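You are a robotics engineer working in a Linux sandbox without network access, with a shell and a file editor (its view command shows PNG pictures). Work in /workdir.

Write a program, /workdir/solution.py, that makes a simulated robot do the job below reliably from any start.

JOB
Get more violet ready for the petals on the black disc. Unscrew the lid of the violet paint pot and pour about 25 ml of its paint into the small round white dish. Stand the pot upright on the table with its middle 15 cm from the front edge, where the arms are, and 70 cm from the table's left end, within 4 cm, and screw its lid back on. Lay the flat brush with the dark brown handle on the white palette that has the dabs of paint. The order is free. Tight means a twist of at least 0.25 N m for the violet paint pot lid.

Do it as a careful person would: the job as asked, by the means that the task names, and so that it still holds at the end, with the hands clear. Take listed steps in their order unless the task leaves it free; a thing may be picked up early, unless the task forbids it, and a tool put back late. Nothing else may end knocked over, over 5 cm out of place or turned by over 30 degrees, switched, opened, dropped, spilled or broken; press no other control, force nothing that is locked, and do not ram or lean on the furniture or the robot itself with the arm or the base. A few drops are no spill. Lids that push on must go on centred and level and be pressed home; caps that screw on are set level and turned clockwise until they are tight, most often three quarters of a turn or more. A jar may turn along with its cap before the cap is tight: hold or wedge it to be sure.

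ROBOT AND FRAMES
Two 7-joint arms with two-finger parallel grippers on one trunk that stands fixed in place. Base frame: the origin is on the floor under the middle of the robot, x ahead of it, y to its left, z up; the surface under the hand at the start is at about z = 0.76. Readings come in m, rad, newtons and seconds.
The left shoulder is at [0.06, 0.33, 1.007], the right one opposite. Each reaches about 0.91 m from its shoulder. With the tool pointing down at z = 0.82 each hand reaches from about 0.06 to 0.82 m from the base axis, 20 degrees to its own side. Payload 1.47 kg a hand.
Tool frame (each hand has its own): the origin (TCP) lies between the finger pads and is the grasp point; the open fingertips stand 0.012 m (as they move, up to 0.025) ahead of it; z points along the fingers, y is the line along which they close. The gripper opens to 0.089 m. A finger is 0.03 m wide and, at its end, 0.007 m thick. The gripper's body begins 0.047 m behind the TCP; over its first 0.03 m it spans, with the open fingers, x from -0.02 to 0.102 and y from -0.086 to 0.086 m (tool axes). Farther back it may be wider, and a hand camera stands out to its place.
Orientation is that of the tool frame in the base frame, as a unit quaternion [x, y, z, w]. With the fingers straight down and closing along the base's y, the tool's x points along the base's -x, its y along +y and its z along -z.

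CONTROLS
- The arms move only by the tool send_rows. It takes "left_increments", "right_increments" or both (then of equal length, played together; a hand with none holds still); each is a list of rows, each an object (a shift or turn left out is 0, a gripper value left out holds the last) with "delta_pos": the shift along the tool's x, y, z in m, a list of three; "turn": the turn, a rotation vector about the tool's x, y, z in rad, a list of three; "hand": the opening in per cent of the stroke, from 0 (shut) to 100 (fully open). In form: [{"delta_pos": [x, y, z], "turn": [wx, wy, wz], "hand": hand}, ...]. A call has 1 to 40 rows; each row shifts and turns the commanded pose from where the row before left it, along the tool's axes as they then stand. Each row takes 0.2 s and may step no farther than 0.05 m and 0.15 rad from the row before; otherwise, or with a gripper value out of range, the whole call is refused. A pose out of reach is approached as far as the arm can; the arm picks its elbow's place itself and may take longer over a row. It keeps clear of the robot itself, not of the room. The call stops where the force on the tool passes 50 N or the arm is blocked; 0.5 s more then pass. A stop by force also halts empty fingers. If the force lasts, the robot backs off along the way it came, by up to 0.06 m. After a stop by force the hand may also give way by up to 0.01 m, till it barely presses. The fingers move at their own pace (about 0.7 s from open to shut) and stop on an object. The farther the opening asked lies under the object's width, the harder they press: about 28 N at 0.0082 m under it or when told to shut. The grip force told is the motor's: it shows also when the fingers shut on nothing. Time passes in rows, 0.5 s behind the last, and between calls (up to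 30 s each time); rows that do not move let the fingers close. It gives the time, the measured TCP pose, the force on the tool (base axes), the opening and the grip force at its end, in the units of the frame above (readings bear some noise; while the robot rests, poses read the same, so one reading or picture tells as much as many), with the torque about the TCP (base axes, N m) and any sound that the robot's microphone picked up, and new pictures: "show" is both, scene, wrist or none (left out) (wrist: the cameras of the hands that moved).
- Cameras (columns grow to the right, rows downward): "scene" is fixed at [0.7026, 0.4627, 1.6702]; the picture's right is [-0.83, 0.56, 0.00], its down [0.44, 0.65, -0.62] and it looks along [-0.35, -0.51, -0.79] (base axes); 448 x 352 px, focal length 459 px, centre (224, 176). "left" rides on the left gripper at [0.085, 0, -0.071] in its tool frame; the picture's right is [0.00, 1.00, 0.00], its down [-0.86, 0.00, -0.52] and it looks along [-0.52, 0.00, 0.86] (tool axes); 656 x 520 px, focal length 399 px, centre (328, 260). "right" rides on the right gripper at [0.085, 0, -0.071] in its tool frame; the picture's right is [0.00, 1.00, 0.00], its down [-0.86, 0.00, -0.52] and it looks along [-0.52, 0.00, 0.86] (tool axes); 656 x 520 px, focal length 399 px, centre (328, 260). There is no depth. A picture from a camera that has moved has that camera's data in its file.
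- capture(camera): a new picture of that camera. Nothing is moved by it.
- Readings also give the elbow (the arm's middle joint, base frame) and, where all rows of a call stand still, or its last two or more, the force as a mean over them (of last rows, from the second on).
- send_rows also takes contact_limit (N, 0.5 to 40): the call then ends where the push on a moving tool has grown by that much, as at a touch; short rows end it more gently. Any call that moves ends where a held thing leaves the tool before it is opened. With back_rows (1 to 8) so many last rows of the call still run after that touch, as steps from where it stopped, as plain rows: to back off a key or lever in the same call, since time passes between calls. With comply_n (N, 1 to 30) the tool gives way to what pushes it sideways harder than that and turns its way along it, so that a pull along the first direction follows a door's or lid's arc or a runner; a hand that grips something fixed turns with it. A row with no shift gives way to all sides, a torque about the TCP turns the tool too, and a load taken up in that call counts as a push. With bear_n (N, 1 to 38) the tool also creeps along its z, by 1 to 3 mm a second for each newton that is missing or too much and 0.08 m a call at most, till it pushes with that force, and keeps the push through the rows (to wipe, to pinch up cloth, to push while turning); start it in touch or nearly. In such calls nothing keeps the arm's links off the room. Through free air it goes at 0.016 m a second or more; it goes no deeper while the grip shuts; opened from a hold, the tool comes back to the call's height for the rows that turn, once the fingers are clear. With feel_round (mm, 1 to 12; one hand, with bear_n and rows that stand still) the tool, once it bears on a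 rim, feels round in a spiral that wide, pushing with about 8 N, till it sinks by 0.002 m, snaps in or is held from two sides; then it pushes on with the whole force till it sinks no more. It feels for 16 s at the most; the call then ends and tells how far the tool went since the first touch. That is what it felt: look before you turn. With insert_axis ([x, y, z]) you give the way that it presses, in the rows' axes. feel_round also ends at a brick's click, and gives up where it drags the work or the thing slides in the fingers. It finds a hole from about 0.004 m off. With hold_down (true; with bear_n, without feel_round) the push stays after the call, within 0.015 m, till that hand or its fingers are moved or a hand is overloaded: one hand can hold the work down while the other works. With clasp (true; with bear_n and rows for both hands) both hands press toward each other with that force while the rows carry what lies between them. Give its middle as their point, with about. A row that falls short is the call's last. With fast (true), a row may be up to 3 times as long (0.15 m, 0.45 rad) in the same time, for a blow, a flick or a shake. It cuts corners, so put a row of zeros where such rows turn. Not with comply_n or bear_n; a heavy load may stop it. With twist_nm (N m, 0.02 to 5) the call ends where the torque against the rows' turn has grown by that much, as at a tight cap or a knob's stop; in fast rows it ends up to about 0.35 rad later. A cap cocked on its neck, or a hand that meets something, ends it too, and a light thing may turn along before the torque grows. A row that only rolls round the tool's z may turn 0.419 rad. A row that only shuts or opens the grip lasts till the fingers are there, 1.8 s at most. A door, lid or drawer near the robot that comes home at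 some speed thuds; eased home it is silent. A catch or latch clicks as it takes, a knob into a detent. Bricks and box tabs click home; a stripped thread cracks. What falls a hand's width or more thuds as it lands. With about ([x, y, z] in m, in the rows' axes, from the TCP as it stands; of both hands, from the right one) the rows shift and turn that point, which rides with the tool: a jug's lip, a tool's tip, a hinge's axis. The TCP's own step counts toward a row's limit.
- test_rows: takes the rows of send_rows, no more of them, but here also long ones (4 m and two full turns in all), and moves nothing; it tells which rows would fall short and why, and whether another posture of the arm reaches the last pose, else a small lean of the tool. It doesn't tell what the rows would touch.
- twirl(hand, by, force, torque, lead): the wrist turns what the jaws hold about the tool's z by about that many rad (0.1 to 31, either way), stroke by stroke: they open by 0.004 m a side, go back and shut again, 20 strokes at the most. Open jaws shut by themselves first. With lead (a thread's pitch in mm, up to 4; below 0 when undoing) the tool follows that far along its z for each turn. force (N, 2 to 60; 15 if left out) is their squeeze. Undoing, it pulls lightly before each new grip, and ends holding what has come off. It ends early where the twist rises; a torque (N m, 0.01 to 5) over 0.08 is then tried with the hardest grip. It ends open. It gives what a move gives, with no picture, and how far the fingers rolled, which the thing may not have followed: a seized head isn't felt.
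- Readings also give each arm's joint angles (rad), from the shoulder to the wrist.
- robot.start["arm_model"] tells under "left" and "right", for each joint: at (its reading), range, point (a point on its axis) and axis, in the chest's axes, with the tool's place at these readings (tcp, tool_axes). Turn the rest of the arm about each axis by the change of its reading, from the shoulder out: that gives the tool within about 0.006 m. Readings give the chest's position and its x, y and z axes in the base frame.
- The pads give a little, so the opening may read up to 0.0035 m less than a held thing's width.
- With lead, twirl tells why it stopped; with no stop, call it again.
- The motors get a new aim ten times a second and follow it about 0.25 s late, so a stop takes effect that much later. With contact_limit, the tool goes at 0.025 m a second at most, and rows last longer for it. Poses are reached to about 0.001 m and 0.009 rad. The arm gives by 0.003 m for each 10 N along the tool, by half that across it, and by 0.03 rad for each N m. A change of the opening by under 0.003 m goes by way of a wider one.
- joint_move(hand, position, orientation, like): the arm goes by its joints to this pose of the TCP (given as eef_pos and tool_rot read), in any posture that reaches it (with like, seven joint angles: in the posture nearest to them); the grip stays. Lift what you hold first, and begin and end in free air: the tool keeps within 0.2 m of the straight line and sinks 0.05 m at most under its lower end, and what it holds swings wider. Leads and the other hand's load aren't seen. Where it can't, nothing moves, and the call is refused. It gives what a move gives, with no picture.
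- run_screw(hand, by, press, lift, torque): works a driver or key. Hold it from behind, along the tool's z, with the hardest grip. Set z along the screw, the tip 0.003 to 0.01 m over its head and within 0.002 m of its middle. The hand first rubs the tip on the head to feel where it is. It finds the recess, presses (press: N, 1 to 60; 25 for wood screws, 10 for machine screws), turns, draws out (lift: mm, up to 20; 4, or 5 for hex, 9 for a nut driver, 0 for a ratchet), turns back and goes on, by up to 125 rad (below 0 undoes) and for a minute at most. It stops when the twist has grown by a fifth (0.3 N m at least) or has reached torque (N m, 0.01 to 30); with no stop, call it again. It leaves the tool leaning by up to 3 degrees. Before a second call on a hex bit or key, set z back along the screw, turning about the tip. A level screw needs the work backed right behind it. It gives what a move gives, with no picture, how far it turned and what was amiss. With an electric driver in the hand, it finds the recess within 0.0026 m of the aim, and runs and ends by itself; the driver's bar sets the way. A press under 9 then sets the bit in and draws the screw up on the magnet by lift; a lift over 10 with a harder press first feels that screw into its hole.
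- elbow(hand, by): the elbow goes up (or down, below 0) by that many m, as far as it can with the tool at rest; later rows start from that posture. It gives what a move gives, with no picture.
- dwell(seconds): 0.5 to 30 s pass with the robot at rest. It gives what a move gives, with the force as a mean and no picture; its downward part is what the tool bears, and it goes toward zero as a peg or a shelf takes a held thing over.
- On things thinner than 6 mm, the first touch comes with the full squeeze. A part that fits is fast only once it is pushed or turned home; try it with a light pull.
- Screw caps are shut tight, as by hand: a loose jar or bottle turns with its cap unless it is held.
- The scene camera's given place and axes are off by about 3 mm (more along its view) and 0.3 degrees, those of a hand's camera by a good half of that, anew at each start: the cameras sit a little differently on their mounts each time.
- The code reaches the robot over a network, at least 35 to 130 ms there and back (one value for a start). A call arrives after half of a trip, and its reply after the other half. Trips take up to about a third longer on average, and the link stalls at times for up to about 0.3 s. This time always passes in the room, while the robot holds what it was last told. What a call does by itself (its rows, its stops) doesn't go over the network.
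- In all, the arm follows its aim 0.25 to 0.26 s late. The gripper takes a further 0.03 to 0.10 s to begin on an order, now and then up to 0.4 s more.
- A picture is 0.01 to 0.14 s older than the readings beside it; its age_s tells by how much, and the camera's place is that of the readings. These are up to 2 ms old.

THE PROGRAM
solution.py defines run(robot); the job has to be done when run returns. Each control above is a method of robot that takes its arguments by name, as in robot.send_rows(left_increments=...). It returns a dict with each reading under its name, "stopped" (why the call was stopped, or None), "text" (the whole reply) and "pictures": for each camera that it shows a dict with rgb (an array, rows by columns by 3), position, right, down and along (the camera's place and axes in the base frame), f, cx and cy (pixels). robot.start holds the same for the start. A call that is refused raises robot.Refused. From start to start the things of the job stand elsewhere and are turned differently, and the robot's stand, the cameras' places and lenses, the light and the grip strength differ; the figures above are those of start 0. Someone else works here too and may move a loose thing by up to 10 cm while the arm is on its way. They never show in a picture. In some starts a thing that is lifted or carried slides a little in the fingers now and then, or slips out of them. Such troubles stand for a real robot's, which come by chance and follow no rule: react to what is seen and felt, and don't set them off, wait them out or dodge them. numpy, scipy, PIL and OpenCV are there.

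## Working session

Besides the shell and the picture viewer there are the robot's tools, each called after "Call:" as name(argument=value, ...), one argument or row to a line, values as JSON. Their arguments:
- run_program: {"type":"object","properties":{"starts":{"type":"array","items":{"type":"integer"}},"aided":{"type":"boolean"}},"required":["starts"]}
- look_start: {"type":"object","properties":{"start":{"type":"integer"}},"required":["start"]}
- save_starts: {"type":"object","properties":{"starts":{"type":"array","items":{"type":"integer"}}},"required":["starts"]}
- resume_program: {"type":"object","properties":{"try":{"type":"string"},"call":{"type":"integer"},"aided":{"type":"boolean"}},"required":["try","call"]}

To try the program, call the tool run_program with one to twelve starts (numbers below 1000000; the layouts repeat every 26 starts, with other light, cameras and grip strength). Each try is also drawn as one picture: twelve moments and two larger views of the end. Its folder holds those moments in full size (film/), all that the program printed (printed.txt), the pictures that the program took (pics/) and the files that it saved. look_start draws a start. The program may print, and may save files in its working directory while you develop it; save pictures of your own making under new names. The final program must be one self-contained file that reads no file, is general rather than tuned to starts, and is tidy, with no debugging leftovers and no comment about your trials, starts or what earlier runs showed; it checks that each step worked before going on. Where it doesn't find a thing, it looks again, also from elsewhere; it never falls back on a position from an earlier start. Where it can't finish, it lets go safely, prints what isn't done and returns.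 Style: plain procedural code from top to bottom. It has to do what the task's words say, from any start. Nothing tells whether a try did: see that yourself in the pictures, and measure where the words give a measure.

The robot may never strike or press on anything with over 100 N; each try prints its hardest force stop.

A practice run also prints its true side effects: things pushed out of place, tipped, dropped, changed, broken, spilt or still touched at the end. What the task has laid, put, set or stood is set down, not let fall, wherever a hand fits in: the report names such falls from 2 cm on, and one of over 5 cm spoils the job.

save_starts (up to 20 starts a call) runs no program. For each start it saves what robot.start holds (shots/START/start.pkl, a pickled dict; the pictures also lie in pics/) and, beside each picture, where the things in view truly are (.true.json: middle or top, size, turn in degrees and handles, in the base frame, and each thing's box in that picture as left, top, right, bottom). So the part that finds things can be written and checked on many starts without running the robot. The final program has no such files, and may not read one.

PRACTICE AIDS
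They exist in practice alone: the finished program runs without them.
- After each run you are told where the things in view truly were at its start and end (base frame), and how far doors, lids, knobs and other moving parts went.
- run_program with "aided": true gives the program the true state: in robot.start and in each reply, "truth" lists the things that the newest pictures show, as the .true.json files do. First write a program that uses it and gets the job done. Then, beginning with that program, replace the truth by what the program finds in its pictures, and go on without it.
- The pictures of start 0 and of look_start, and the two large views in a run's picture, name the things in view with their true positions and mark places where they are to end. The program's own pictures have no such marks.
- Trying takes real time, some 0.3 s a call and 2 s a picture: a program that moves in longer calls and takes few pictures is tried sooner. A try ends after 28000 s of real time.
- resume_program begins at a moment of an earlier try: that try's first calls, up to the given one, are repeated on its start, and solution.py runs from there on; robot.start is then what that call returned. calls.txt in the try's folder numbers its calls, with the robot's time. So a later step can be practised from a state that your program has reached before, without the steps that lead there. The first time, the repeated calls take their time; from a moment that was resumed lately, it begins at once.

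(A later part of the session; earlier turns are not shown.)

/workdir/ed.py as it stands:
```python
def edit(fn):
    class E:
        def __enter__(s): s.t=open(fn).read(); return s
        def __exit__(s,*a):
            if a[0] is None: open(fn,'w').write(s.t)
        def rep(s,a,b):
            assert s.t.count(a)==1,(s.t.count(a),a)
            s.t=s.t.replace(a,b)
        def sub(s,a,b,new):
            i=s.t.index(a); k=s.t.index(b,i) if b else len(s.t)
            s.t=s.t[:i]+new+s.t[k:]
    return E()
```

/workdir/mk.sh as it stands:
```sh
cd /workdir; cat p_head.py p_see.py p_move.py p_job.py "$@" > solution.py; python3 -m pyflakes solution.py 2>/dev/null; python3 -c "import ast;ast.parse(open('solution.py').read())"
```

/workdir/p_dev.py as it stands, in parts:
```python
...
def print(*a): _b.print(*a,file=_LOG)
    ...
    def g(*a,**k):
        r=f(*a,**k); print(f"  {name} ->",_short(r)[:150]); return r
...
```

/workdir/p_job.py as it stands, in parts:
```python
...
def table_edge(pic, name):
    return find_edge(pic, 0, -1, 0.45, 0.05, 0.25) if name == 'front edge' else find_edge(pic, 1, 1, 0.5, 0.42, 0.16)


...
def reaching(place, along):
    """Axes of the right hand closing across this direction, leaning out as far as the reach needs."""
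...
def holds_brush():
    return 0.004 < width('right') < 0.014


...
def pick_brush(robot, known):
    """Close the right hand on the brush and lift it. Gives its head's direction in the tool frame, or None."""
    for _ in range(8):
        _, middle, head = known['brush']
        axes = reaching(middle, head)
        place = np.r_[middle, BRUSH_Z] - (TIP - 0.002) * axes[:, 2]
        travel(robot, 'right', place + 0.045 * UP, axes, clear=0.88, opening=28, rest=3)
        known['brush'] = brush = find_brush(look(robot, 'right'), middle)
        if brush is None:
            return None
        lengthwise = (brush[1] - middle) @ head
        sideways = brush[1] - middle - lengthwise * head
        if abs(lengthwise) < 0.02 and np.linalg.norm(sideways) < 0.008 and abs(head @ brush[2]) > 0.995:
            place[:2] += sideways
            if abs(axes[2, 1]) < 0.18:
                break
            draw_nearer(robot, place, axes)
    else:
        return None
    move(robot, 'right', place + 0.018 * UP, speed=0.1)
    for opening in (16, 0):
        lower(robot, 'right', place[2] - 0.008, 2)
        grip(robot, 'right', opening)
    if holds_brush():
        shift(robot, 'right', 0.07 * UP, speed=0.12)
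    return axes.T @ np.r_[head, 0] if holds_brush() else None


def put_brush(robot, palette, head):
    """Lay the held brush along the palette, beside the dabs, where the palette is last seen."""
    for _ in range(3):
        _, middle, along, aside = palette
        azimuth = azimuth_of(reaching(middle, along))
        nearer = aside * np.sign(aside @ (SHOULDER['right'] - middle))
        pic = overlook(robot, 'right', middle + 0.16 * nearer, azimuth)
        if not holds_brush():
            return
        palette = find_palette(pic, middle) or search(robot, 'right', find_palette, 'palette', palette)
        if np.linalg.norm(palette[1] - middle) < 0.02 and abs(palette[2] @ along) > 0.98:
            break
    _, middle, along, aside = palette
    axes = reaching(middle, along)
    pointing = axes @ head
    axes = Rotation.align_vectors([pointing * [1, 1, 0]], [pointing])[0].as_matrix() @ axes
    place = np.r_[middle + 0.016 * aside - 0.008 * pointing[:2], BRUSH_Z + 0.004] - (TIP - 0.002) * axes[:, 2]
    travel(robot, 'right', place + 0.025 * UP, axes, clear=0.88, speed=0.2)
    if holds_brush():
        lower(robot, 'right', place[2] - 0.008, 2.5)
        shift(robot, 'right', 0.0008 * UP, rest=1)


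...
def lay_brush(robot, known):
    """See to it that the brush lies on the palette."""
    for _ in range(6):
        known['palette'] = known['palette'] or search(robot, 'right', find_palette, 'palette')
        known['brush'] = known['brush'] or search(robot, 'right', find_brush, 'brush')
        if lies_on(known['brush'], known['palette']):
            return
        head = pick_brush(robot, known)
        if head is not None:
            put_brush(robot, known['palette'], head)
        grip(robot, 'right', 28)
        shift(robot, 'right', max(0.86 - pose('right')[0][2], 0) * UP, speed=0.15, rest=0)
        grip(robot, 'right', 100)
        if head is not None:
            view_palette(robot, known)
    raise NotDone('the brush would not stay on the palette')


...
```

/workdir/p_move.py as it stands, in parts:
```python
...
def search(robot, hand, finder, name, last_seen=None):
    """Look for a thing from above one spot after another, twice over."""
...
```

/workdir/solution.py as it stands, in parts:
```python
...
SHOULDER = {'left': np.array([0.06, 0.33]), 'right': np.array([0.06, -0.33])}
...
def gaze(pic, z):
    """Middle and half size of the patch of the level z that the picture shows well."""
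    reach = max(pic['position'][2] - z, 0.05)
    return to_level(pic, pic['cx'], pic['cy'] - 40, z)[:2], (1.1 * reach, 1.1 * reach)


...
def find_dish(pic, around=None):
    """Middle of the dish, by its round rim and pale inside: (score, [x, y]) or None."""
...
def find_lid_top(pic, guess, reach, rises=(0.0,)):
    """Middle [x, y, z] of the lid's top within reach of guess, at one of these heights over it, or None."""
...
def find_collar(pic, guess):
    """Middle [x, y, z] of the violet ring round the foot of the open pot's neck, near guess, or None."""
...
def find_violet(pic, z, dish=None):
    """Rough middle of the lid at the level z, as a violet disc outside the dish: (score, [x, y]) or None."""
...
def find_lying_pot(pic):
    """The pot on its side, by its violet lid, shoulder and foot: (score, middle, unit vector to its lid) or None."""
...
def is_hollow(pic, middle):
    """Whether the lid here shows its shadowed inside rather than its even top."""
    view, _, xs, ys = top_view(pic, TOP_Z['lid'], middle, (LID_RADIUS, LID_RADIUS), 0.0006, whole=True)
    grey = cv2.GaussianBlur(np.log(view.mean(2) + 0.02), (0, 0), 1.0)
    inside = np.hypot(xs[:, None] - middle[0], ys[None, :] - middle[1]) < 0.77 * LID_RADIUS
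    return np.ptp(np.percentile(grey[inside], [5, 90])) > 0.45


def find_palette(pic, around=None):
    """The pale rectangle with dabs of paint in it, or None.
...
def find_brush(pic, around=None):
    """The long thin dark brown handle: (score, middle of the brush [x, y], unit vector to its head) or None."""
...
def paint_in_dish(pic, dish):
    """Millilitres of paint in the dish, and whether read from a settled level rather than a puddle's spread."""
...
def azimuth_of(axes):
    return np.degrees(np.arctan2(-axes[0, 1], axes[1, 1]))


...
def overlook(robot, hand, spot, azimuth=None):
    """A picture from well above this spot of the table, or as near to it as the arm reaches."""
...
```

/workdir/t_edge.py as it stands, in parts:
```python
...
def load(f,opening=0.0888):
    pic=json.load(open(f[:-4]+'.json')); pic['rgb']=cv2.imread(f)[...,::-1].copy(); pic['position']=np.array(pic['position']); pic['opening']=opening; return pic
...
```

View /workdir/v/a.png

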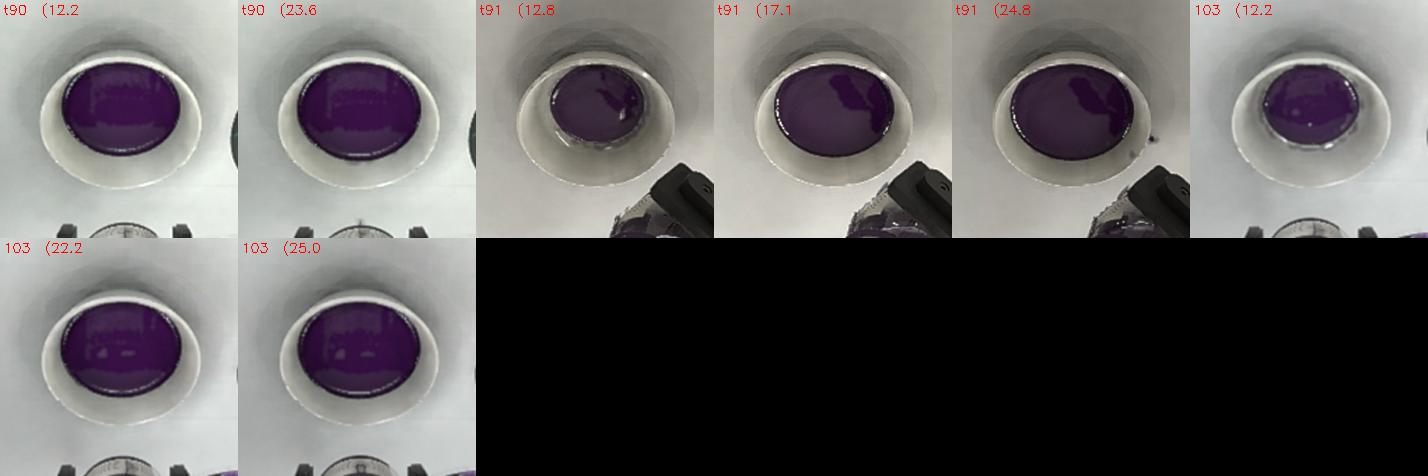

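```bash
cd /workdir && grep -h -A4 'would meet' runs/028_start9[47]/log.txt | cut -c1-200; python3 - <<'E'
import glob,re,numpy as np
out=[]
for f in sorted(glob.glob('runs/01[348]_start*/log.txt')+glob.glob('runs/021_start*/log.txt')):
    L=open(f).read().split('\n')
    i=[k for k,l in enumerate(L) if 'travel<pick_brush' in l][0]
    P=lambda l:[np.array([float(v) for v in g.split()]) for g in re.findall(r'\[(.*?)\]',l)]
    sv=[l for l in L[:i] if 'find_brush -> (' in l]
    if not sv: continue
    best=max(sv,key=lambda l:float(re.search(r'\(([\d.]+)',l).group(1)))
    cl=[l for l in L[i:] if 'find_brush -> (' in l][0]
    m,h=P(best); m2,h2=P(cl)
    out.append((m2-m)@h*1e3)
print(np.round(out,0))
E
```

```text
#74 [200|375] travel<poise L[0.3612, -0.1497, 1.0291] az-100 q4 1.65 q7 2.38 w0.0888 F1 !! left hand out of reach, approached as far as the arm can: row 19 (row 19: the arm would meet the other arm; s
#75 pic left
  find_dish -> (0.6511 [ 0.3631 -0.2802])
#76 [202|384] tip<pour R[0.3779, -0.3226, 0.8277] az110 q4 2.38 q7 0.09 w0.0493 F1
#77 [204|397] tip<pour R[0.3787, -0.3223, 0.8235] az110 q4 2.46 q7 0.15 w0.0493 F1
--
#71 [187|334] travel<poise L[0.3185, -0.1522, 1.0309] az-105 q4 1.71 q7 2.41 w0.0888 F1 !! left hand out of reach, approached as far as the arm can: row 18 (row 18: the arm would meet the other arm; s
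#72 pic left
  find_dish -> (0.9699 [ 0.3336 -0.2161])
#73 [192|353] travel<park L[0.3401, 0.4202, 1.0977] az150 q4 2.21 q7 -0.56 w0.0888 F0
#74 [197|370] poise<pour R[0.3585, -0.2467, 0.8557] az130 q4 2.20 q7 0.04 w0.0493 F0
[ 1. -1. -1. -3. -2. -2. -3. -2. -1. -1. -1. -2. -2. -2.  1. -2. -1. -1.
 -3. -6. -2. -3. -1.  0. -3. -4.  1. -2.  0. -4. -2. -3. -1.  1. -1.  1.
 -3. -1. -1. -0.]
```

```bash
cd /workdir && python3 - <<'E'
from ed import edit
with edit('p_job.py') as e:
    e.rep('''        lengthwise = (brush[1] - middle) @ head
        sideways = brush[1] - middle - lengthwise * head
        if abs(lengthwise) < 0.02 and np.linalg.norm(sideways) < 0.008 and abs(head @ brush[2]) > 0.995:
            place[:2] += sideways
''','''        off = brush[1] - middle
        if abs(off @ head) < 0.02 and abs(off @ [-head[1], head[0]]) < 0.008 and abs(head @ brush[2]) > 0.995:
            place[:2] += off
''')
    e.sub("def put_brush(", "    axes = reaching(middle, along)\n    pointing", '''def put_brush(robot, known, head):
    """Lay the held brush along the palette, beside the dabs, where the palette is last seen."""
    for _ in range(3):
        _, middle, along, aside = before = known['palette']
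        azimuth = azimuth_of(reaching(middle, along))
        nearer = aside * np.sign(aside @ (SHOULDER['right'] - middle))
        pic = overlook(robot, 'right', middle + 0.16 * nearer, azimuth)
        if not holds_brush():
            return
        known['palette'] = now = find_palette(pic, middle) or search(robot, 'right', find_palette, 'palette', before)
        if np.linalg.norm(now[1] - middle) < 0.02 and abs(now[2] @ along) > 0.98:
            break
    _, middle, along, aside = known['palette']
''')
    e.rep("put_brush(robot, known['palette'], head)","put_brush(robot, known, head)")
E
sh mk.sh; cp solution.py v/sol_fuzz.py; nproc; cat > t_fuzz.py <<'E'
import glob,json,traceback,warnings,random
exec(open('v/sol_fuzz.py').read())
cv2.setNumThreads(1)
def one(f):
    pic=json.load(open(f[:-4]+'.json')); pic['rgb']=cv2.imread(f)[...,::-1].copy(); pic['position']=np.array(pic['position']); pic['opening']=random.choice([0.0888,0.025,0.008,0.043])
    out=[]; g=gaze(pic,0.79)[0]
    tests=dict(dish=lambda:find_dish(pic),dish2=lambda:find_dish(pic,g+0.1),pal=lambda:find_palette(pic),brush=lambda:find_brush(pic),brush2=lambda:find_brush(pic,g+[0.1,-0.1]),vi=lambda:find_violet(pic,0.8335),ly=lambda:find_lying_pot(pic),
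      e1=lambda:table_edge(pic,'front edge'),e2=lambda:table_edge(pic,'left end'),top=lambda:find_lid_top(pic,np.r_[g,0.8335],0.012),col=lambda:find_collar(pic,np.r_[g,min(0.94,pic['position'][2]-0.1)]),ml=lambda:paint_in_dish(pic,g),h=lambda:is_hollow(pic,g))
    for k,t in tests.items():
        with warnings.catch_warnings(record=True) as w:
            warnings.simplefilter('always')
            try: t()
            except Exception as ex: out.append((f,k,traceback.format_exc().split('\n')[-4:]))
            if w: out.append((f,k,'W',str(w[0].message)[:60]))
    return out
if __name__=='__main__':
    from multiprocessing import Pool
    fs=[f for f in glob.glob('runs/0[12]*/pics/*.png') if 'scene' not in f]; random.seed(1); random.shuffle(fs); print(len(fs),flush=True)
    for i,o in enumerate(Pool(3).imap_unordered(one,fs[:700])):
        for x in o: print(x,flush=True)
    print('done')
E
timeout 560 python3 t_fuzz.py > v/fuzz.txt 2>&1; wc -l v/fuzz.txt; head -20 v/fuzz.txt | cut -c1-300
```

```text
2
1 v/fuzz.txt
1498
```

```bash
cd /workdir && (nice -n 19 python3 t_fuzz.py > v/fuzz.txt 2>&1 &) ; sh mk.sh; wc -l solution.py; md5sum solution.py; cp p_*.py old/
```

```text
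1248 solution.py
f57a5e51003f33cbe6310d8572e2b492  solution.py
```

Call:
run_program(
  starts=[98,99,100,102,105,107,108,110,111,112,113,114],
)

```text
start 98: the program ran to its end; ended at 319 s after 112 calls; force stops 0; side effects: none; picture: runs/029_start98/film.png
truly, at the start (base frame, m): violet paint pot middle [0.42, 0.2, 0.795], turned -90.0 degrees; mixing dish middle [0.236, 0.079, 0.774], turned -25.0 degrees; craft table top [0.588, 0.0, 0.76], turned -90.0 degrees; brown flat brush middle [0.69, -0.042, 0.765], turned 121.0 degrees; paint palette middle [0.594, -0.197, 0.765], turned -89.0 degrees; violet paint pot lid middle [0.42, 0.2, 0.827], turned -90.0 degrees; half-painted disc middle [0.646, -0.019, 0.761], turned 12.0 degrees; brown flat brush bristles middle [0.645, 0.032, 0.766], turned to 0.2 degrees (shut 0.0, open 65.0); rinse jar middle [0.67, -0.365, 0.805], turned -90.0 degrees; paint rag middle [0.537, -0.416, 0.761], its own corners [[0.456, -0.349, 0.761], [0.475, -0.496, 0.763], [0.617, -0.482, 0.767], [0.604, -0.336, 0.762]], 100% lying open; turntable plate middle [0.6, 0.33, 0.801], turned to -0.0 degrees (shut 0.0, open 360.0)
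truly, at the end (base frame, m): violet paint pot middle [0.34, 0.1, 0.795], turned -93.0 degrees; mixing dish middle [0.236, 0.079, 0.774], turned -25.0 degrees; craft table top [0.588, 0.0, 0.76], turned -90.0 degrees; brown flat brush middle [0.59, -0.209, 0.766], turned 0.0 degrees; paint palette middle [0.594, -0.197, 0.765], turned -89.0 degrees; rinse jar middle [0.67, -0.365, 0.805], turned -90.0 degrees; brown flat brush bristles middle [0.676, -0.209, 0.767], turned to 0.2 degrees (shut 0.0, open 65.0); paint rag middle [0.537, -0.416, 0.761], its own corners [[0.456, -0.349, 0.761], [0.475, -0.496, 0.763], [0.617, -0.482, 0.767], [0.604, -0.336, 0.762]], 100% lying open; half-painted disc middle [0.647, -0.019, 0.761], turned 12.0 degrees; turntable plate middle [0.6, 0.33, 0.801], turned to -0.0 degrees (shut 0.0, open 360.0); violet paint pot lid middle [0.34, 0.1, 0.827], turned -44.0 degrees; blue round brush middle [0.805, -0.119, 0.764], turned -87.0 degrees; painting turntable middle [0.6, 0.33, 0.776], turned -90.0 degrees; blue paint pot lid middle [0.891, -0.14, 0.827], turned -100.0 degrees; brush pot middle [0.83, -0.42, 0.807], turned -90.0 degrees; black paint pot lid middle [0.915, -0.215, 0.827], turned -93.0 degrees
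truly, parts that move: brown flat brush bristles turns from 0 (shut) to 65 (open) degrees: 0.2 at the start, 0.2 to 0.2 on the way, 0.2 at the end; turntable plate turns from 0 (shut) to 360 (open) degrees: -0 at the start, -0 to -0 on the way, -0 at the end; blue round brush bristles turns from 0 (shut) to 65 (open) degrees: 0.3 at the start, 0.3 to 0.3 on the way, 0.3 at the end

start 99: the program ran to its end; ended at 336 s after 119 calls; force stops 0; side effects: none; picture: runs/029_start99/film.png
truly, at the start (base frame, m): violet paint pot middle [0.42, 0.2, 0.795], turned -90.0 degrees; mixing dish middle [0.464, 0.098, 0.774], turned -105.0 degrees; craft table top [0.588, 0.0, 0.76], turned -90.0 degrees; brown flat brush middle [0.69, -0.042, 0.765], turned 121.0 degrees; paint palette middle [0.594, -0.197, 0.765], turned -89.0 degrees; violet paint pot lid middle [0.42, 0.2, 0.827], turned -90.0 degrees; turntable plate middle [0.6, 0.33, 0.801], turned to -0.0 degrees (shut 0.0, open 360.0); painting turntable middle [0.6, 0.33, 0.776], turned -90.0 degrees; yellow wide brush middle [0.56, 0.459, 0.765], turned 3.0 degrees; yellow wide brush bristles middle [0.653, 0.464, 0.766], turned to 0.3 degrees (shut 0.0, open 65.0); old silver disc middle [0.54, 0.58, 0.761], turned -78.0 degrees; stirring stick middle [0.77, 0.335, 0.761], turned -82.0 degrees; bouquet disc middle [0.69, 0.135, 0.761], turned -90.0 degrees; half-painted disc middle [0.646, -0.019, 0.761], turned 12.0 degrees; brown flat brush bristles middle [0.645, 0.032, 0.766], turned to 0.2 degrees (shut 0.0, open 65.0); plain black disc middle [0.835, 0.49, 0.829], turned -90.0 degrees
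truly, at the end (base frame, m): violet paint pot middle [0.341, 0.102, 0.795], turned -106.0 degrees; mixing dish middle [0.464, 0.098, 0.774], turned -105.0 degrees; craft table top [0.588, 0.0, 0.76], turned -90.0 degrees; brown flat brush middle [0.593, -0.209, 0.766], turned 0.0 degrees; paint palette middle [0.594, -0.197, 0.765], turned -89.0 degrees; rinse jar middle [0.67, -0.365, 0.805], turned -90.0 degrees; brown flat brush bristles middle [0.679, -0.209, 0.767], turned to 0.2 degrees (shut 0.0, open 65.0); paint rag middle [0.537, -0.416, 0.761], its own corners [[0.456, -0.349, 0.761], [0.475, -0.496, 0.763], [0.617, -0.482, 0.767], [0.604, -0.336, 0.762]], 100% lying open; half-painted disc middle [0.647, -0.019, 0.761], turned 12.0 degrees; yellow wide brush middle [0.56, 0.459, 0.765], turned 3.0 degrees; turntable plate middle [0.6, 0.33, 0.801], turned to -0.0 degrees (shut 0.0, open 360.0); blue round brush bristles middle [0.809, -0.204, 0.764], turned to 0.3 degrees (shut 0.0, open 65.0); violet paint pot lid middle [0.341, 0.102, 0.827], turned -37.0 degrees; blue round brush middle [0.805, -0.119, 0.764], turned -87.0 degrees; blue paint pot lid middle [0.891, -0.14, 0.827], turned -100.0 degrees; brush pot middle [0.83, -0.42, 0.807], turned -90.0 degrees
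truly, parts that move: turntable plate turns from 0 (shut) to 360 (open) degrees: -0 at the start, -0 to -0 on the way, -0 at the end; yellow wide brush bristles turns from 0 (shut) to 65 (open) degrees: 0.3 at the start, 0.3 to 0.3 on the way, 0.3 at the end; brown flat brush bristles turns from 0 (shut) to 65 (open) degrees: 0.2 at the start, 0.2 to 0.2 on the way, 0.2 at the end; blue round brush bristles turns from 0 (shut) to 65 (open) degrees: 0.3 at the start, 0.3 to 0.3 on the way, 0.3 at the end

start 100: the program ran to its end; ended at 311 s after 112 calls; force stops 0; side effects: none; picture: runs/029_start100/film.png
truly, at the start (base frame, m): violet paint pot middle [0.42, 0.15, 0.795], turned -90.0 degrees; mixing dish middle [0.349, -0.076, 0.774], turned 31.0 degrees; craft table top [0.588, -0.05, 0.76], turned -90.0 degrees; brown flat brush middle [0.69, -0.092, 0.765], turned 121.0 degrees; paint palette middle [0.594, -0.247, 0.765], turned -89.0 degrees; violet paint pot lid middle [0.42, 0.15, 0.827], turned -90.0 degrees; turntable plate middle [0.6, 0.28, 0.801], turned to -0.0 degrees (shut 0.0, open 360.0); painting turntable middle [0.6, 0.28, 0.776], turned -90.0 degrees; half-painted disc middle [0.646, -0.069, 0.761], turned 12.0 degrees; brown flat brush bristles middle [0.645, -0.018, 0.766], turned to 0.2 degrees (shut 0.0, open 65.0); yellow wide brush middle [0.56, 0.409, 0.765], turned 3.0 degrees; bouquet disc middle [0.69, 0.085, 0.761], turned -90.0 degrees; rinse jar middle [0.67, -0.415, 0.805], turned -90.0 degrees; old silver disc middle [0.54, 0.53, 0.761], turned -78.0 degrees; paint rag middle [0.537, -0.466, 0.761], its own corners [[0.456, -0.399, 0.761], [0.475, -0.546, 0.763], [0.617, -0.532, 0.767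], [0.604, -0.386, 0.762]], 100% lying open
truly, at the end (base frame, m): violet paint pot middle [0.34, 0.049, 0.795], turned -101.0 degrees; mixing dish middle [0.349, -0.076, 0.774], turned 31.0 degrees; craft table top [0.588, -0.05, 0.76], turned -90.0 degrees; brown flat brush middle [0.589, -0.257, 0.766], turned 0.0 degrees; paint palette middle [0.594, -0.247, 0.765], turned -89.0 degrees; brown flat brush bristles middle [0.676, -0.257, 0.767], turned to 0.2 degrees (shut 0.0, open 65.0); rinse jar middle [0.67, -0.415, 0.805], turned -90.0 degrees; paint rag middle [0.537, -0.466, 0.761], its own corners [[0.456, -0.399, 0.761], [0.475, -0.546, 0.763], [0.617, -0.532, 0.767], [0.604, -0.386, 0.762]], 100% lying open; half-painted disc middle [0.648, -0.068, 0.761], turned 12.0 degrees; turntable plate middle [0.6, 0.28, 0.801], turned to -0.0 degrees (shut 0.0, open 360.0); blue round brush middle [0.805, -0.169, 0.764], turned -87.0 degrees; blue paint pot lid middle [0.891, -0.19, 0.827], turned -100.0 degrees; painting turntable middle [0.6, 0.28, 0.776], turned -90.0 degrees; black paint pot lid middle [0.915, -0.265, 0.827], turned -93.0 degrees; brush pot middle [0.83, -0.47, 0.807], turned -90.0 degrees
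truly, parts that move: turntable plate turns from 0 (shut) to 360 (open) degrees: -0 at the start, -0 to -0 on the way, -0 at the end; brown flat brush bristles turns from 0 (shut) to 65 (open) degrees: 0.2 at the start, 0.2 to 0.2 on the way, 0.2 at the end; blue round brush bristles turns from 0 (shut) to 65 (open) degrees: 0.3 at the start, 0.3 to 0.3 on the way, 0.3 at the end; yellow wide brush bristles turns from 0 (shut) to 65 (open) degrees: 0.3 at the start, 0.3 to 0.3 on the way, 0.3 at the end

start 102: the program ran to its end; ended at 314 s after 112 calls; force stops 0; side effects: none; picture: runs/029_start102/film.png
truly, at the start (base frame, m): violet paint pot middle [0.42, 0.2, 0.795], turned -90.0 degrees; mixing dish middle [0.232, -0.017, 0.774], turned 177.0 degrees; craft table top [0.588, 0.0, 0.76], turned -90.0 degrees; brown flat brush middle [0.69, -0.042, 0.765], turned 121.0 degrees; paint palette middle [0.424, -0.161, 0.765], turned 90.0 degrees; violet paint pot lid middle [0.42, 0.2, 0.827], turned -90.0 degrees; half-painted disc middle [0.646, -0.019, 0.761], turned 12.0 degrees; brown flat brush bristles middle [0.645, 0.032, 0.766], turned to 0.2 degrees (shut 0.0, open 65.0); turntable plate middle [0.6, 0.33, 0.801], turned to -0.0 degrees (shut 0.0, open 360.0)
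truly, at the end (base frame, m): violet paint pot middle [0.341, 0.1, 0.795], turned -98.0 degrees; mixing dish middle [0.232, -0.017, 0.774], turned 177.0 degrees; craft table top [0.588, 0.0, 0.76], turned -90.0 degrees; brown flat brush middle [0.423, -0.144, 0.766], turned 0.0 degrees; paint palette middle [0.424, -0.161, 0.765], turned 90.0 degrees; brown flat brush bristles middle [0.509, -0.144, 0.767], turned to 0.2 degrees (shut 0.0, open 65.0); violet paint pot lid middle [0.341, 0.1, 0.827], turned -37.0 degrees; yellow wide brush middle [0.56, 0.459, 0.765], turned 3.0 degrees; turntable plate middle [0.6, 0.33, 0.801], turned to -0.0 degrees (shut 0.0, open 360.0); paint rag middle [0.537, -0.416, 0.761], its own corners [[0.456, -0.349, 0.761], [0.475, -0.496, 0.763], [0.617, -0.482, 0.767], [0.604, -0.336, 0.762]], 100% lying open; rinse jar middle [0.67, -0.365, 0.805], turned -90.0 degrees
truly, parts that move: brown flat brush bristles turns from 0 (shut) to 65 (open) degrees: 0.2 at the start, 0.2 to 0.2 on the way, 0.2 at the end; turntable plate turns from 0 (shut) to 360 (open) degrees: -0 at the start, -0 to -0 on the way, -0 at the end; lamp head turns from -20 (shut) to 50 (open) degrees: 14 at the start, 14 to 14 on the way, 14 at the end; blue round brush bristles turns from 0 (shut) to 65 (open) degrees: 0.3 at the start, 0.3 to 0.3 on the way, 0.3 at the end

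start 105: the program ran to its end; ended at 508 s after 159 calls; force stops 0; side effects: none; picture: runs/029_start105/film.png
truly, at the start (base frame, m): violet paint pot middle [0.42, 0.2, 0.795], turned -90.0 degrees; mixing dish middle [0.366, -0.1, 0.774], turned -100.0 degrees; craft table top [0.588, 0.0, 0.76], turned -90.0 degrees; brown flat brush middle [0.69, -0.042, 0.765], turned 121.0 degrees; paint palette middle [0.594, -0.197, 0.765], turned -89.0 degrees; violet paint pot lid middle [0.42, 0.2, 0.827], turned -90.0 degrees; turntable plate middle [0.6, 0.33, 0.801], turned to -0.0 degrees (shut 0.0, open 360.0); painting turntable middle [0.6, 0.33, 0.776], turned -90.0 degrees; yellow wide brush middle [0.56, 0.459, 0.765], turned 3.0 degrees; brown flat brush bristles middle [0.645, 0.032, 0.766], turned to 0.2 degrees (shut 0.0, open 65.0); bouquet disc middle [0.69, 0.135, 0.761], turned -90.0 degrees; half-painted disc middle [0.646, -0.019, 0.761], turned 12.0 degrees
truly, at the end (base frame, m): violet paint pot middle [0.336, 0.1, 0.795], turned -98.0 degrees; mixing dish middle [0.366, -0.1, 0.774], turned -100.0 degrees; craft table top [0.588, 0.0, 0.76], turned -90.0 degrees; brown flat brush middle [0.595, -0.21, 0.766], turned 0.0 degrees; paint palette middle [0.594, -0.197, 0.765], turned -89.0 degrees; rinse jar middle [0.67, -0.365, 0.805], turned -90.0 degrees; brown flat brush bristles middle [0.682, -0.211, 0.767], turned to 0.2 degrees (shut 0.0, open 65.0); paint rag middle [0.537, -0.416, 0.761], its own corners [[0.456, -0.349, 0.761], [0.475, -0.496, 0.763], [0.617, -0.482, 0.767], [0.604, -0.336, 0.762]], 100% lying open; half-painted disc middle [0.648, -0.018, 0.761], turned 12.0 degrees; yellow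 wide brush middle [0.56, 0.459, 0.765], turned 3.0 degrees; turntable plate middle [0.6, 0.33, 0.801], turned to -0.0 degrees (shut 0.0, open 360.0); blue round brush bristles middle [0.809, -0.204, 0.764], turned to 0.3 degrees (shut 0.0, open 65.0); blue round brush middle [0.805, -0.119, 0.764], turned -87.0 degrees; old silver disc middle [0.54, 0.58, 0.761], turned -78.0 degrees; blue paint pot lid middle [0.891, -0.14, 0.827], turned -100.0 degrees; painting turntable middle [0.6, 0.33, 0.776], turned -90.0 degrees
truly, parts that move: turntable plate turns from 0 (shut) to 360 (open) degrees: -0 at the start, -0 to -0 on the way, -0 at the end; brown flat brush bristles turns from 0 (shut) to 65 (open) degrees: 0.2 at the start, 0.2 to 0.2 on the way, 0.2 at the end; blue round brush bristles turns from 0 (shut) to 65 (open) degrees: 0.3 at the start, 0.3 to 0.3 on the way, 0.3 at the end
Not done (shut pot): the lid would not come off
Not done (stand pot): the pot is not to be seen upright

start 107: the program ran to its end; ended at 319 s after 112 calls; force stops 0; side effects: none; picture: runs/029_start107/film.png
truly, at the start (base frame, m): violet paint pot middle [0.42, 0.15, 0.795], turned -90.0 degrees; mixing dish middle [0.276, -0.138, 0.774], turned 134.0 degrees; craft table top [0.588, -0.05, 0.76], turned -90.0 degrees; brown flat brush middle [0.69, -0.092, 0.765], turned 121.0 degrees; paint palette middle [0.594, -0.247, 0.765], turned -89.0 degrees; violet paint pot lid middle [0.42, 0.15, 0.827], turned -90.0 degrees; turntable plate middle [0.6, 0.28, 0.801], turned to -0.0 degrees (shut 0.0, open 360.0); painting turntable middle [0.6, 0.28, 0.776], turned -90.0 degrees; yellow wide brush middle [0.56, 0.409, 0.765],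 turned 3.0 degrees; half-painted disc middle [0.646, -0.069, 0.761], turned 12.0 degrees; bouquet disc middle [0.69, 0.085, 0.761], turned -90.0 degrees; brown flat brush bristles middle [0.645, -0.018, 0.766], turned to 0.2 degrees (shut 0.0, open 65.0); yellow wide brush bristles middle [0.653, 0.414, 0.766], turned to 0.3 degrees (shut 0.0, open 65.0)
truly, at the end (base frame, m): violet paint pot middle [0.338, 0.049, 0.795], turned -97.0 degrees; mixing dish middle [0.276, -0.138, 0.774], turned 134.0 degrees; craft table top [0.588, -0.05, 0.76], turned -90.0 degrees; brown flat brush middle [0.589, -0.266, 0.766], turned 2.0 degrees; paint palette middle [0.594, -0.247, 0.765], turned -89.0 degrees; rinse jar middle [0.67, -0.415, 0.805], turned -90.0 degrees; brown flat brush bristles middle [0.675, -0.263, 0.767], turned to 0.2 degrees (shut 0.0, open 65.0); paint rag middle [0.537, -0.466, 0.761], its own corners [[0.456, -0.399, 0.761], [0.475, -0.546, 0.763], [0.617, -0.532, 0.767], [0.604, -0.386, 0.762]], 100% lying open; half-painted disc middle [0.648, -0.069, 0.761], turned 12.0 degrees; yellow wide brush middle [0.56, 0.409, 0.765], turned 3.0 degrees; old silver disc middle [0.54, 0.53, 0.761], turned -78.0 degrees; turntable plate middle [0.6, 0.28, 0.801], turned to -0.0 degrees (shut 0.0, open 360.0); blue round brush middle [0.805, -0.169, 0.764], turned -87.0 degrees; blue paint pot lid middle [0.891, -0.19, 0.827], turned -100.0 degrees; painting turntable middle [0.6, 0.28, 0.776], turned -90.0 degrees; brush pot middle [0.83, -0.47, 0.807], turned -90.0 degrees
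truly, parts that move: turntable plate turns from 0 (shut) to 360 (open) degrees: -0 at the start, -0 to -0 on the way, -0 at the end; brown flat brush bristles turns from 0 (shut) to 65 (open) degrees: 0.2 at the start, 0.2 to 0.2 on the way, 0.2 at the end; yellow wide brush bristles turns from 0 (shut) to 65 (open) degrees: 0.3 at the start, 0.3 to 0.3 on the way, 0.3 at the end; lamp head turns from -20 (shut) to 50 (open) degrees: 14 at the start, 14 to 14 on the way, 14 at the end; blue round brush bristles turns from 0 (shut) to 65 (open) degrees: 0.3 at the start, 0.3 to 0.3 on the way, 0.3 at the end

start 108: the program ran to its end; ended at 315 s after 113 calls; force stops 0; side effects: none; picture: runs/029_start108/film.png
truly, at the start (base frame, m): violet paint pot middle [0.42, 0.2, 0.795], turned -90.0 degrees; mixing dish middle [0.545, 0.154, 0.774], turned -24.0 degrees; craft table top [0.588, 0.0, 0.76], turned -90.0 degrees; brown flat brush middle [0.69, -0.042, 0.765], turned 121.0 degrees; paint palette middle [0.404, -0.15, 0.765], turned 132.0 degrees; turntable plate middle [0.6, 0.33, 0.801], turned to -0.0 degrees (shut 0.0, open 360.0); yellow wide brush middle [0.56, 0.459, 0.765], turned 3.0 degrees; violet paint pot lid middle [0.42, 0.2, 0.827], turned -90.0 degrees; painting turntable middle [0.6, 0.33, 0.776], turned -90.0 degrees; yellow wide brush bristles middle [0.653, 0.464, 0.766], turned to 0.3 degrees (shut 0.0, open 65.0); old silver disc middle [0.54, 0.58, 0.761], turned -78.0 degrees; half-painted disc middle [0.646, -0.019, 0.761], turned 12.0 degrees; stirring stick middle [0.77, 0.335, 0.761], turned -82.0 degrees; brown flat brush bristles middle [0.645, 0.032, 0.766], turned to 0.2 degrees (shut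 0.0, open 65.0); plain black disc middle [0.835, 0.49, 0.829], turned -90.0 degrees; sanding block middle [0.55, 0.71, 0.775], turned -5.0 degrees
truly, at the end (base frame, m): violet paint pot middle [0.336, 0.098, 0.795], turned -103.0 degrees; mixing dish middle [0.545, 0.154, 0.774], turned -24.0 degrees; craft table top [0.588, 0.0, 0.76], turned -90.0 degrees; brown flat brush middle [0.386, -0.139, 0.766], turned 43.0 degrees; paint palette middle [0.404, -0.15, 0.765], turned 132.0 degrees; brown flat brush bristles middle [0.449, -0.081, 0.767], turned to 0.2 degrees (shut 0.0, open 65.0); violet paint pot lid middle [0.336, 0.098, 0.827], turned 2.0 degrees; yellow wide brush middle [0.56, 0.459, 0.765], turned 3.0 degrees; turntable plate middle [0.6, 0.33, 0.801], turned to -0.0 degrees (shut 0.0, open 360.0); old silver disc middle [0.54, 0.58, 0.761], turned -78.0 degrees; paint rag middle [0.537, -0.416, 0.761], its own corners [[0.456, -0.349, 0.761], [0.475, -0.496, 0.763], [0.617, -0.482, 0.767], [0.604, -0.336, 0.762]], 100% lying open; painting turntable middle [0.6, 0.33, 0.776], turned -90.0 degrees
truly, parts that move: turntable plate turns from 0 (shut) to 360 (open) degrees: -0 at the start, -0 to -0 on the way, -0 at the end; yellow wide brush bristles turns from 0 (shut) to 65 (open) degrees: 0.3 at the start, 0.3 to 0.3 on the way, 0.3 at the end; brown flat brush bristles turns from 0 (shut) to 65 (open) degrees: 0.2 at the start, 0.2 to 0.2 on the way, 0.2 at the end; blue round brush bristles turns from 0 (shut) to 65 (open) degrees: 0.3 at the start, 0.3 to 0.3 on the way, 0.3 at the end

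start 110: the program ran to its end; ended at 320 s after 112 calls; force stops 0; side effects: none; picture: runs/029_start110/film.png
truly, at the start (base frame, m): violet paint pot middle [0.42, 0.2, 0.795], turned -90.0 degrees; mixing dish middle [0.388, -0.199, 0.774], turned 173.0 degrees; craft table top [0.588, 0.0, 0.76], turned -90.0 degrees; brown flat brush middle [0.69, -0.042, 0.765], turned 121.0 degrees; paint palette middle [0.594, -0.197, 0.765], turned -89.0 degrees; violet paint pot lid middle [0.42, 0.2, 0.827], turned -90.0 degrees; turntable plate middle [0.6, 0.33, 0.801], turned to -0.0 degrees (shut 0.0, open 360.0); paint rag middle [0.537, -0.416, 0.761], its own corners [[0.456, -0.349, 0.761], [0.475, -0.496, 0.763], [0.617, -0.482, 0.767], [0.604, -0.336, 0.762]], 100% lying open; rinse jar middle [0.67, -0.365, 0.805], turned -90.0 degrees; painting turntable middle [0.6, 0.33, 0.776], turned -90.0 degrees; half-painted disc middle [0.646, -0.019, 0.761], turned 12.0 degrees; brown flat brush bristles middle [0.645, 0.032, 0.766], turned to 0.2 degrees (shut 0.0, open 65.0); yellow wide brush middle [0.56, 0.459, 0.765], turned 3.0 degrees; bouquet disc middle [0.69, 0.135, 0.761], turned -90.0 degrees; blue round brush bristles middle [0.809, -0.204, 0.764], turned to 0.3 degrees (shut 0.0, open 65.0); blue round brush middle [0.805, -0.119, 0.764], turned -87.0 degrees
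truly, at the end (base frame, m): violet paint pot middle [0.339, 0.102, 0.795], turned -98.0 degrees; mixing dish middle [0.388, -0.199, 0.774], turned 173.0 degrees; craft table top [0.588, 0.0, 0.76], turned -90.0 degrees; brown flat brush middle [0.59, -0.211, 0.766], turned 3.0 degrees; paint palette middle [0.594, -0.197, 0.765], turned -89.0 degrees; rinse jar middle [0.67, -0.365, 0.805], turned -90.0 degrees; brown flat brush bristles middle [0.676, -0.207, 0.767], turned to 0.2 degrees (shut 0.0, open 65.0); paint rag middle [0.537, -0.416, 0.761], its own corners [[0.456, -0.349, 0.761], [0.475, -0.496, 0.763], [0.617, -0.482, 0.767], [0.604, -0.336, 0.762]], 100% lying open; half-painted disc middle [0.647, -0.019, 0.761], turned 12.0 degrees; blue round brush bristles middle [0.809, -0.204, 0.764], turned to 0.3 degrees (shut 0.0, open 65.0); violet paint pot lid middle [0.339, 0.102, 0.827], turned -46.0 degrees; blue round brush middle [0.805, -0.119, 0.764], turned -87.0 degrees; brush pot middle [0.83, -0.42, 0.807], turned -90.0 degrees
truly, parts that move: turntable plate turns from 0 (shut) to 360 (open) degrees: -0 at the start, -0 to -0 on the way, -0 at the end; brown flat brush bristles turns from 0 (shut) to 65 (open) degrees: 0.2 at the start, 0.2 to 0.2 on the way, 0.2 at the end; blue round brush bristles turns from 0 (shut) to 65 (open) degrees: 0.3 at the start, 0.3 to 0.3 on the way, 0.3 at the end

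start 111: the program ran to its end; ended at 328 s after 113 calls; force stops 0; side effects: none; picture: runs/029_start111/film.png
truly, at the start (base frame, m): violet paint pot middle [0.42, 0.25, 0.795], turned -90.0 degrees; mixing dish middle [0.311, 0.064, 0.774], turned -167.0 degrees; craft table top [0.588, 0.05, 0.76], turned -90.0 degrees; brown flat brush middle [0.69, 0.008, 0.765], turned 121.0 degrees; paint palette middle [0.38, -0.142, 0.765], turned -86.0 degrees; turntable plate middle [0.6, 0.38, 0.801], turned to -0.0 degrees (shut 0.0, open 360.0); violet paint pot lid middle [0.42, 0.25, 0.827], turned -90.0 degrees; yellow wide brush middle [0.56, 0.509, 0.765], turned 3.0 degrees; yellow wide brush bristles middle [0.653, 0.514, 0.766], turned to 0.3 degrees (shut 0.0, open 65.0); half-painted disc middle [0.646, 0.031, 0.761], turned 12.0 degrees; old silver disc middle [0.54, 0.63, 0.761], turned -78.0 degrees; brown flat brush bristles middle [0.645, 0.082, 0.766], turned to 0.2 degrees (shut 0.0, open 65.0); rinse jar middle [0.67, -0.315, 0.805], turned -90.0 degrees; paint rag middle [0.537, -0.366, 0.761], its own corners [[0.456, -0.299, 0.761], [0.475, -0.446, 0.763], [0.617, -0.432, 0.767], [0.604, -0.286, 0.762]], 100% lying open; stirring stick middle [0.77, 0.385, 0.761], turned -82.0 degrees; plain black disc middle [0.835, 0.54, 0.829], turned -90.0 degrees
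truly, at the end (base frame, m): violet paint pot middle [0.337, 0.15, 0.795], turned -100.0 degrees; mixing dish middle [0.311, 0.064, 0.774], turned -167.0 degrees; craft table top [0.588, 0.05, 0.76], turned -90.0 degrees; brown flat brush middle [0.38, -0.156, 0.766], turned 5.0 degrees; paint palette middle [0.38, -0.143, 0.765], turned -85.0 degrees; brown flat brush bristles middle [0.466, -0.149, 0.767], turned to 0.2 degrees (shut 0.0, open 65.0); violet paint pot lid middle [0.337, 0.15, 0.827], turned 14.0 degrees; turntable plate middle [0.6, 0.38, 0.801], turned to -0.0 degrees (shut 0.0, open 360.0); yellow wide brush middle [0.56, 0.509, 0.765], turned 3.0 degrees; paint rag middle [0.537, -0.366, 0.761], its own corners [[0.456, -0.299, 0.761], [0.475, -0.446, 0.763], [0.617, -0.432, 0.767], [0.604, -0.286, 0.762]], 100% lying open; old silver disc middle [0.54, 0.63, 0.761], turned -78.0 degrees; rinse jar middle [0.67, -0.315, 0.805], turned -90.0 degrees
truly, parts that move: turntable plate turns from 0 (shut) to 360 (open) degrees: -0 at the start, -0 to -0 on the way, -0 at the end; yellow wide brush bristles turns from 0 (shut) to 65 (open) degrees: 0.3 at the start, 0.3 to 0.3 on the way, 0.3 at the end; brown flat brush bristles turns from 0 (shut) to 65 (open) degrees: 0.2 at the start, 0.2 to 0.2 on the way, 0.2 at the end; lamp head turns from -20 (shut) to 50 (open) degrees: 14 at the start, 14 to 14 on the way, 14 at the end; blue round brush bristles turns from 0 (shut) to 65 (open) degrees: 0.3 at the start, 0.3 to 0.3 on the way, 0.3 at the end

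start 112: the program ran to its end; ended at 326 s after 112 calls; force stops 0; side effects: none; picture: runs/029_start112/film.png
truly, at the start (base frame, m): violet paint pot middle [0.42, 0.15, 0.795], turned -90.0 degrees; mixing dish middle [0.39, -0.123, 0.774], turned 76.0 degrees; craft table top [0.588, -0.05, 0.76], turned -90.0 degrees; brown flat brush middle [0.69, -0.092, 0.765], turned 121.0 degrees; paint palette middle [0.594, -0.247, 0.765], turned -89.0 degrees; violet paint pot lid middle [0.42, 0.15, 0.827], turned -90.0 degrees; turntable plate middle [0.6, 0.28, 0.801], turned to -0.0 degrees (shut 0.0, open 360.0); painting turntable middle [0.6, 0.28, 0.776], turned -90.0 degrees; yellow wide brush middle [0.56, 0.409, 0.765], turned 3.0 degrees; bouquet disc middle [0.69, 0.085, 0.761], turned -90.0 degrees; brown flat brush bristles middle [0.645, -0.018, 0.766], turned to 0.2 degrees (shut 0.0, open 65.0); yellow wide brush bristles middle [0.653, 0.414, 0.766], turned to 0.3 degrees (shut 0.0, open 65.0); half-painted disc middle [0.646, -0.069, 0.761], turned 12.0 degrees; stirring stick middle [0.77, 0.285, 0.761], turned -82.0 degrees
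truly, at the end (base frame, m): violet paint pot middle [0.339, 0.049, 0.795], turned -101.0 degrees; mixing dish middle [0.39, -0.123, 0.774], turned 76.0 degrees; craft table top [0.588, -0.05, 0.76], turned -90.0 degrees; brown flat brush middle [0.593, -0.265, 0.766], turned 0.0 degrees; paint palette middle [0.594, -0.247, 0.765], turned -89.0 degrees; rinse jar middle [0.67, -0.415, 0.805], turned -90.0 degrees; brown flat brush bristles middle [0.679, -0.266, 0.767], turned to 0.2 degrees (shut 0.0, open 65.0); paint rag middle [0.537, -0.466, 0.761], its own corners [[0.456, -0.399, 0.761], [0.475, -0.546, 0.763], [0.617, -0.532, 0.767], [0.604, -0.386, 0.762]], 100% lying open; yellow wide brush middle [0.56, 0.409, 0.765], turned 3.0 degrees; half-painted disc middle [0.647, -0.069, 0.761], turned 12.0 degrees; old silver disc middle [0.54, 0.53, 0.761], turned -78.0 degrees; turntable plate middle [0.6, 0.28, 0.801], turned to -0.0 degrees (shut 0.0, open 360.0); blue round brush middle [0.805, -0.169, 0.764], turned -87.0 degrees; blue paint pot lid middle [0.891, -0.19, 0.827], turned -100.0 degrees; brush pot middle [0.83, -0.47, 0.807], turned -90.0 degrees; painting turntable middle [0.6, 0.28, 0.776], turned -90.0 degrees
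truly, parts that move: turntable plate turns from 0 (shut) to 360 (open) degrees: -0 at the start, -0 to -0 on the way, -0 at the end; brown flat brush bristles turns from 0 (shut) to 65 (open) degrees: 0.2 at the start, 0.2 to 0.2 on the way, 0.2 at the end; yellow wide brush bristles turns from 0 (shut) to 65 (open) degrees: 0.3 at the start, 0.3 to 0.3 on the way, 0.3 at the end; blue round brush bristles turns from 0 (shut) to 65 (open) degrees: 0.3 at the start, 0.3 to 0.3 on the way, 0.3 at the end

start 113: the program ran to its end; ended at 348 s after 124 calls; force stops 0; side effects: none; picture: runs/029_start113/film.png
truly, at the start (base frame, m): violet paint pot middle [0.42, 0.25, 0.795], turned -90.0 degrees; mixing dish middle [0.253, -0.045, 0.774], turned 123.0 degrees; craft table top [0.588, 0.05, 0.76], turned -90.0 degrees; brown flat brush middle [0.69, 0.008, 0.765], turned 121.0 degrees; paint palette middle [0.594, -0.147, 0.765], turned -89.0 degrees; violet paint pot lid middle [0.42, 0.25, 0.827], turned -90.0 degrees; turntable plate middle [0.6, 0.38, 0.801], turned to -0.0 degrees (shut 0.0, open 360.0); painting turntable middle [0.6, 0.38, 0.776], turned -90.0 degrees; yellow wide brush middle [0.56, 0.509, 0.765], turned 3.0 degrees; brown flat brush bristles middle [0.645, 0.082, 0.766], turned to 0.2 degrees (shut 0.0, open 65.0); bouquet disc middle [0.69, 0.185, 0.761], turned -90.0 degrees; half-painted disc middle [0.646, 0.031, 0.761], turned 12.0 degrees
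truly, at the end (base frame, m): violet paint pot middle [0.332, 0.146, 0.795], turned -106.0 degrees; mixing dish middle [0.253, -0.045, 0.774], turned 123.0 degrees; craft table top [0.588, 0.05, 0.76], turned -90.0 degrees; brown flat brush middle [0.608, -0.164, 0.766], turned 0.0 degrees; paint palette middle [0.595, -0.148, 0.765], turned -89.0 degrees; rinse jar middle [0.67, -0.315, 0.805], turned -90.0 degrees; brown flat brush bristles middle [0.694, -0.165, 0.767], turned to 0.2 degrees (shut 0.0, open 65.0); paint rag middle [0.537, -0.366, 0.761], its own corners [[0.456, -0.299, 0.761], [0.475, -0.446, 0.763], [0.617, -0.432, 0.767], [0.604, -0.286, 0.762]], 100% lying open; violet paint pot lid middle [0.332, 0.146, 0.827], turned -29.0 degrees; turntable plate middle [0.6, 0.38, 0.801], turned to -0.0 degrees (shut 0.0, open 360.0); half-painted disc middle [0.648, 0.032, 0.761], turned 12.0 degrees; blue round brush bristles middle [0.809, -0.154, 0.764], turned to 0.3 degrees (shut 0.0, open 65.0); yellow wide brush middle [0.56, 0.509, 0.765], turned 3.0 degrees; blue round brush middle [0.805, -0.069, 0.764], turned -87.0 degrees; painting turntable middle [0.6, 0.38, 0.776], turned -90.0 degrees; blue paint pot lid middle [0.891, -0.09, 0.827], turned -100.0 degrees
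truly, parts that move: turntable plate turns from 0 (shut) to 360 (open) degrees: -0 at the start, -0 to -0 on the way, -0 at the end; brown flat brush bristles turns from 0 (shut) to 65 (open) degrees: 0.2 at the start, 0.2 to 0.2 on the way, 0.2 at the end; yellow wide brush bristles turns from 0 (shut) to 65 (open) degrees: 0.3 at the start, 0.3 to 0.3 on the way, 0.3 at the end; blue round brush bristles turns from 0 (shut) to 65 (open) degrees: 0.3 at the start, 0.3 to 0.3 on the way, 0.3 at the end

start 114: the program ran to its end; ended at 316 s after 112 calls; force stops 0; side effects: none; picture: runs/029_start114/film.png
truly, at the start (base frame, m): violet paint pot middle [0.47, 0.15, 0.795], turned -90.0 degrees; mixing dish middle [0.418, -0.219, 0.774], turned -70.0 degrees; craft table top [0.638, -0.05, 0.76], turned -90.0 degrees; brown flat brush middle [0.74, -0.092, 0.765], turned 121.0 degrees; paint palette middle [0.644, -0.247, 0.765], turned -89.0 degrees; violet paint pot lid middle [0.47, 0.15, 0.827], turned -90.0 degrees; paint rag middle [0.587, -0.466, 0.761], its own corners [[0.506, -0.399, 0.761], [0.525, -0.546, 0.763], [0.667, -0.532, 0.767], [0.654, -0.386, 0.762]], 100% lying open; half-painted disc middle [0.696, -0.069, 0.761], turned 12.0 degrees
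truly, at the end (base frame, m): violet paint pot middle [0.383, 0.05, 0.795], turned -105.0 degrees; mixing dish middle [0.418, -0.219, 0.774], turned -70.0 degrees; craft table top [0.638, -0.05, 0.76], turned -90.0 degrees; brown flat brush middle [0.645, -0.264, 0.766], turned 0.0 degrees; paint palette middle [0.645, -0.247, 0.765], turned -89.0 degrees; rinse jar middle [0.72, -0.415, 0.805], turned -90.0 degrees; brown flat brush bristles middle [0.731, -0.263, 0.767], turned to 0.2 degrees (shut 0.0, open 65.0); paint rag middle [0.587, -0.466, 0.761], its own corners [[0.506, -0.399, 0.761], [0.525, -0.546, 0.763], [0.667, -0.532, 0.767], [0.654, -0.386, 0.762]], 100% lying open; half-painted disc middle [0.698, -0.068, 0.761], turned 12.0 degrees; blue round brush middle [0.855, -0.169, 0.764], turned -87.0 degrees; yellow wide brush middle [0.61, 0.409, 0.765], turned 3.0 degrees; old silver disc middle [0.59, 0.53, 0.761], turned -78.0 degrees; blue paint pot lid middle [0.941, -0.19, 0.827], turned -100.0 degrees; black paint pot lid middle [0.965, -0.265, 0.827], turned -93.0 degrees; brush pot middle [0.88, -0.47, 0.807], turned -90.0 degrees
truly, parts that move: brown flat brush bristles turns from 0 (shut) to 65 (open) degrees: 0.2 at the start, 0.2 to 0.2 on the way, 0.2 at the end; blue round brush bristles turns from 0 (shut) to 65 (open) degrees: 0.3 at the start, 0.3 to 0.3 on the way, 0.3 at the end; turntable plate turns from 0 (shut) to 360 (open) degrees: -0 at the start, -0 to -0 on the way, -0 at the end; yellow wide brush bristles turns from 0 (shut) to 65 (open) degrees: 0.3 at the start, 0.3 to 0.3 on the way, 0.3 at the end
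```

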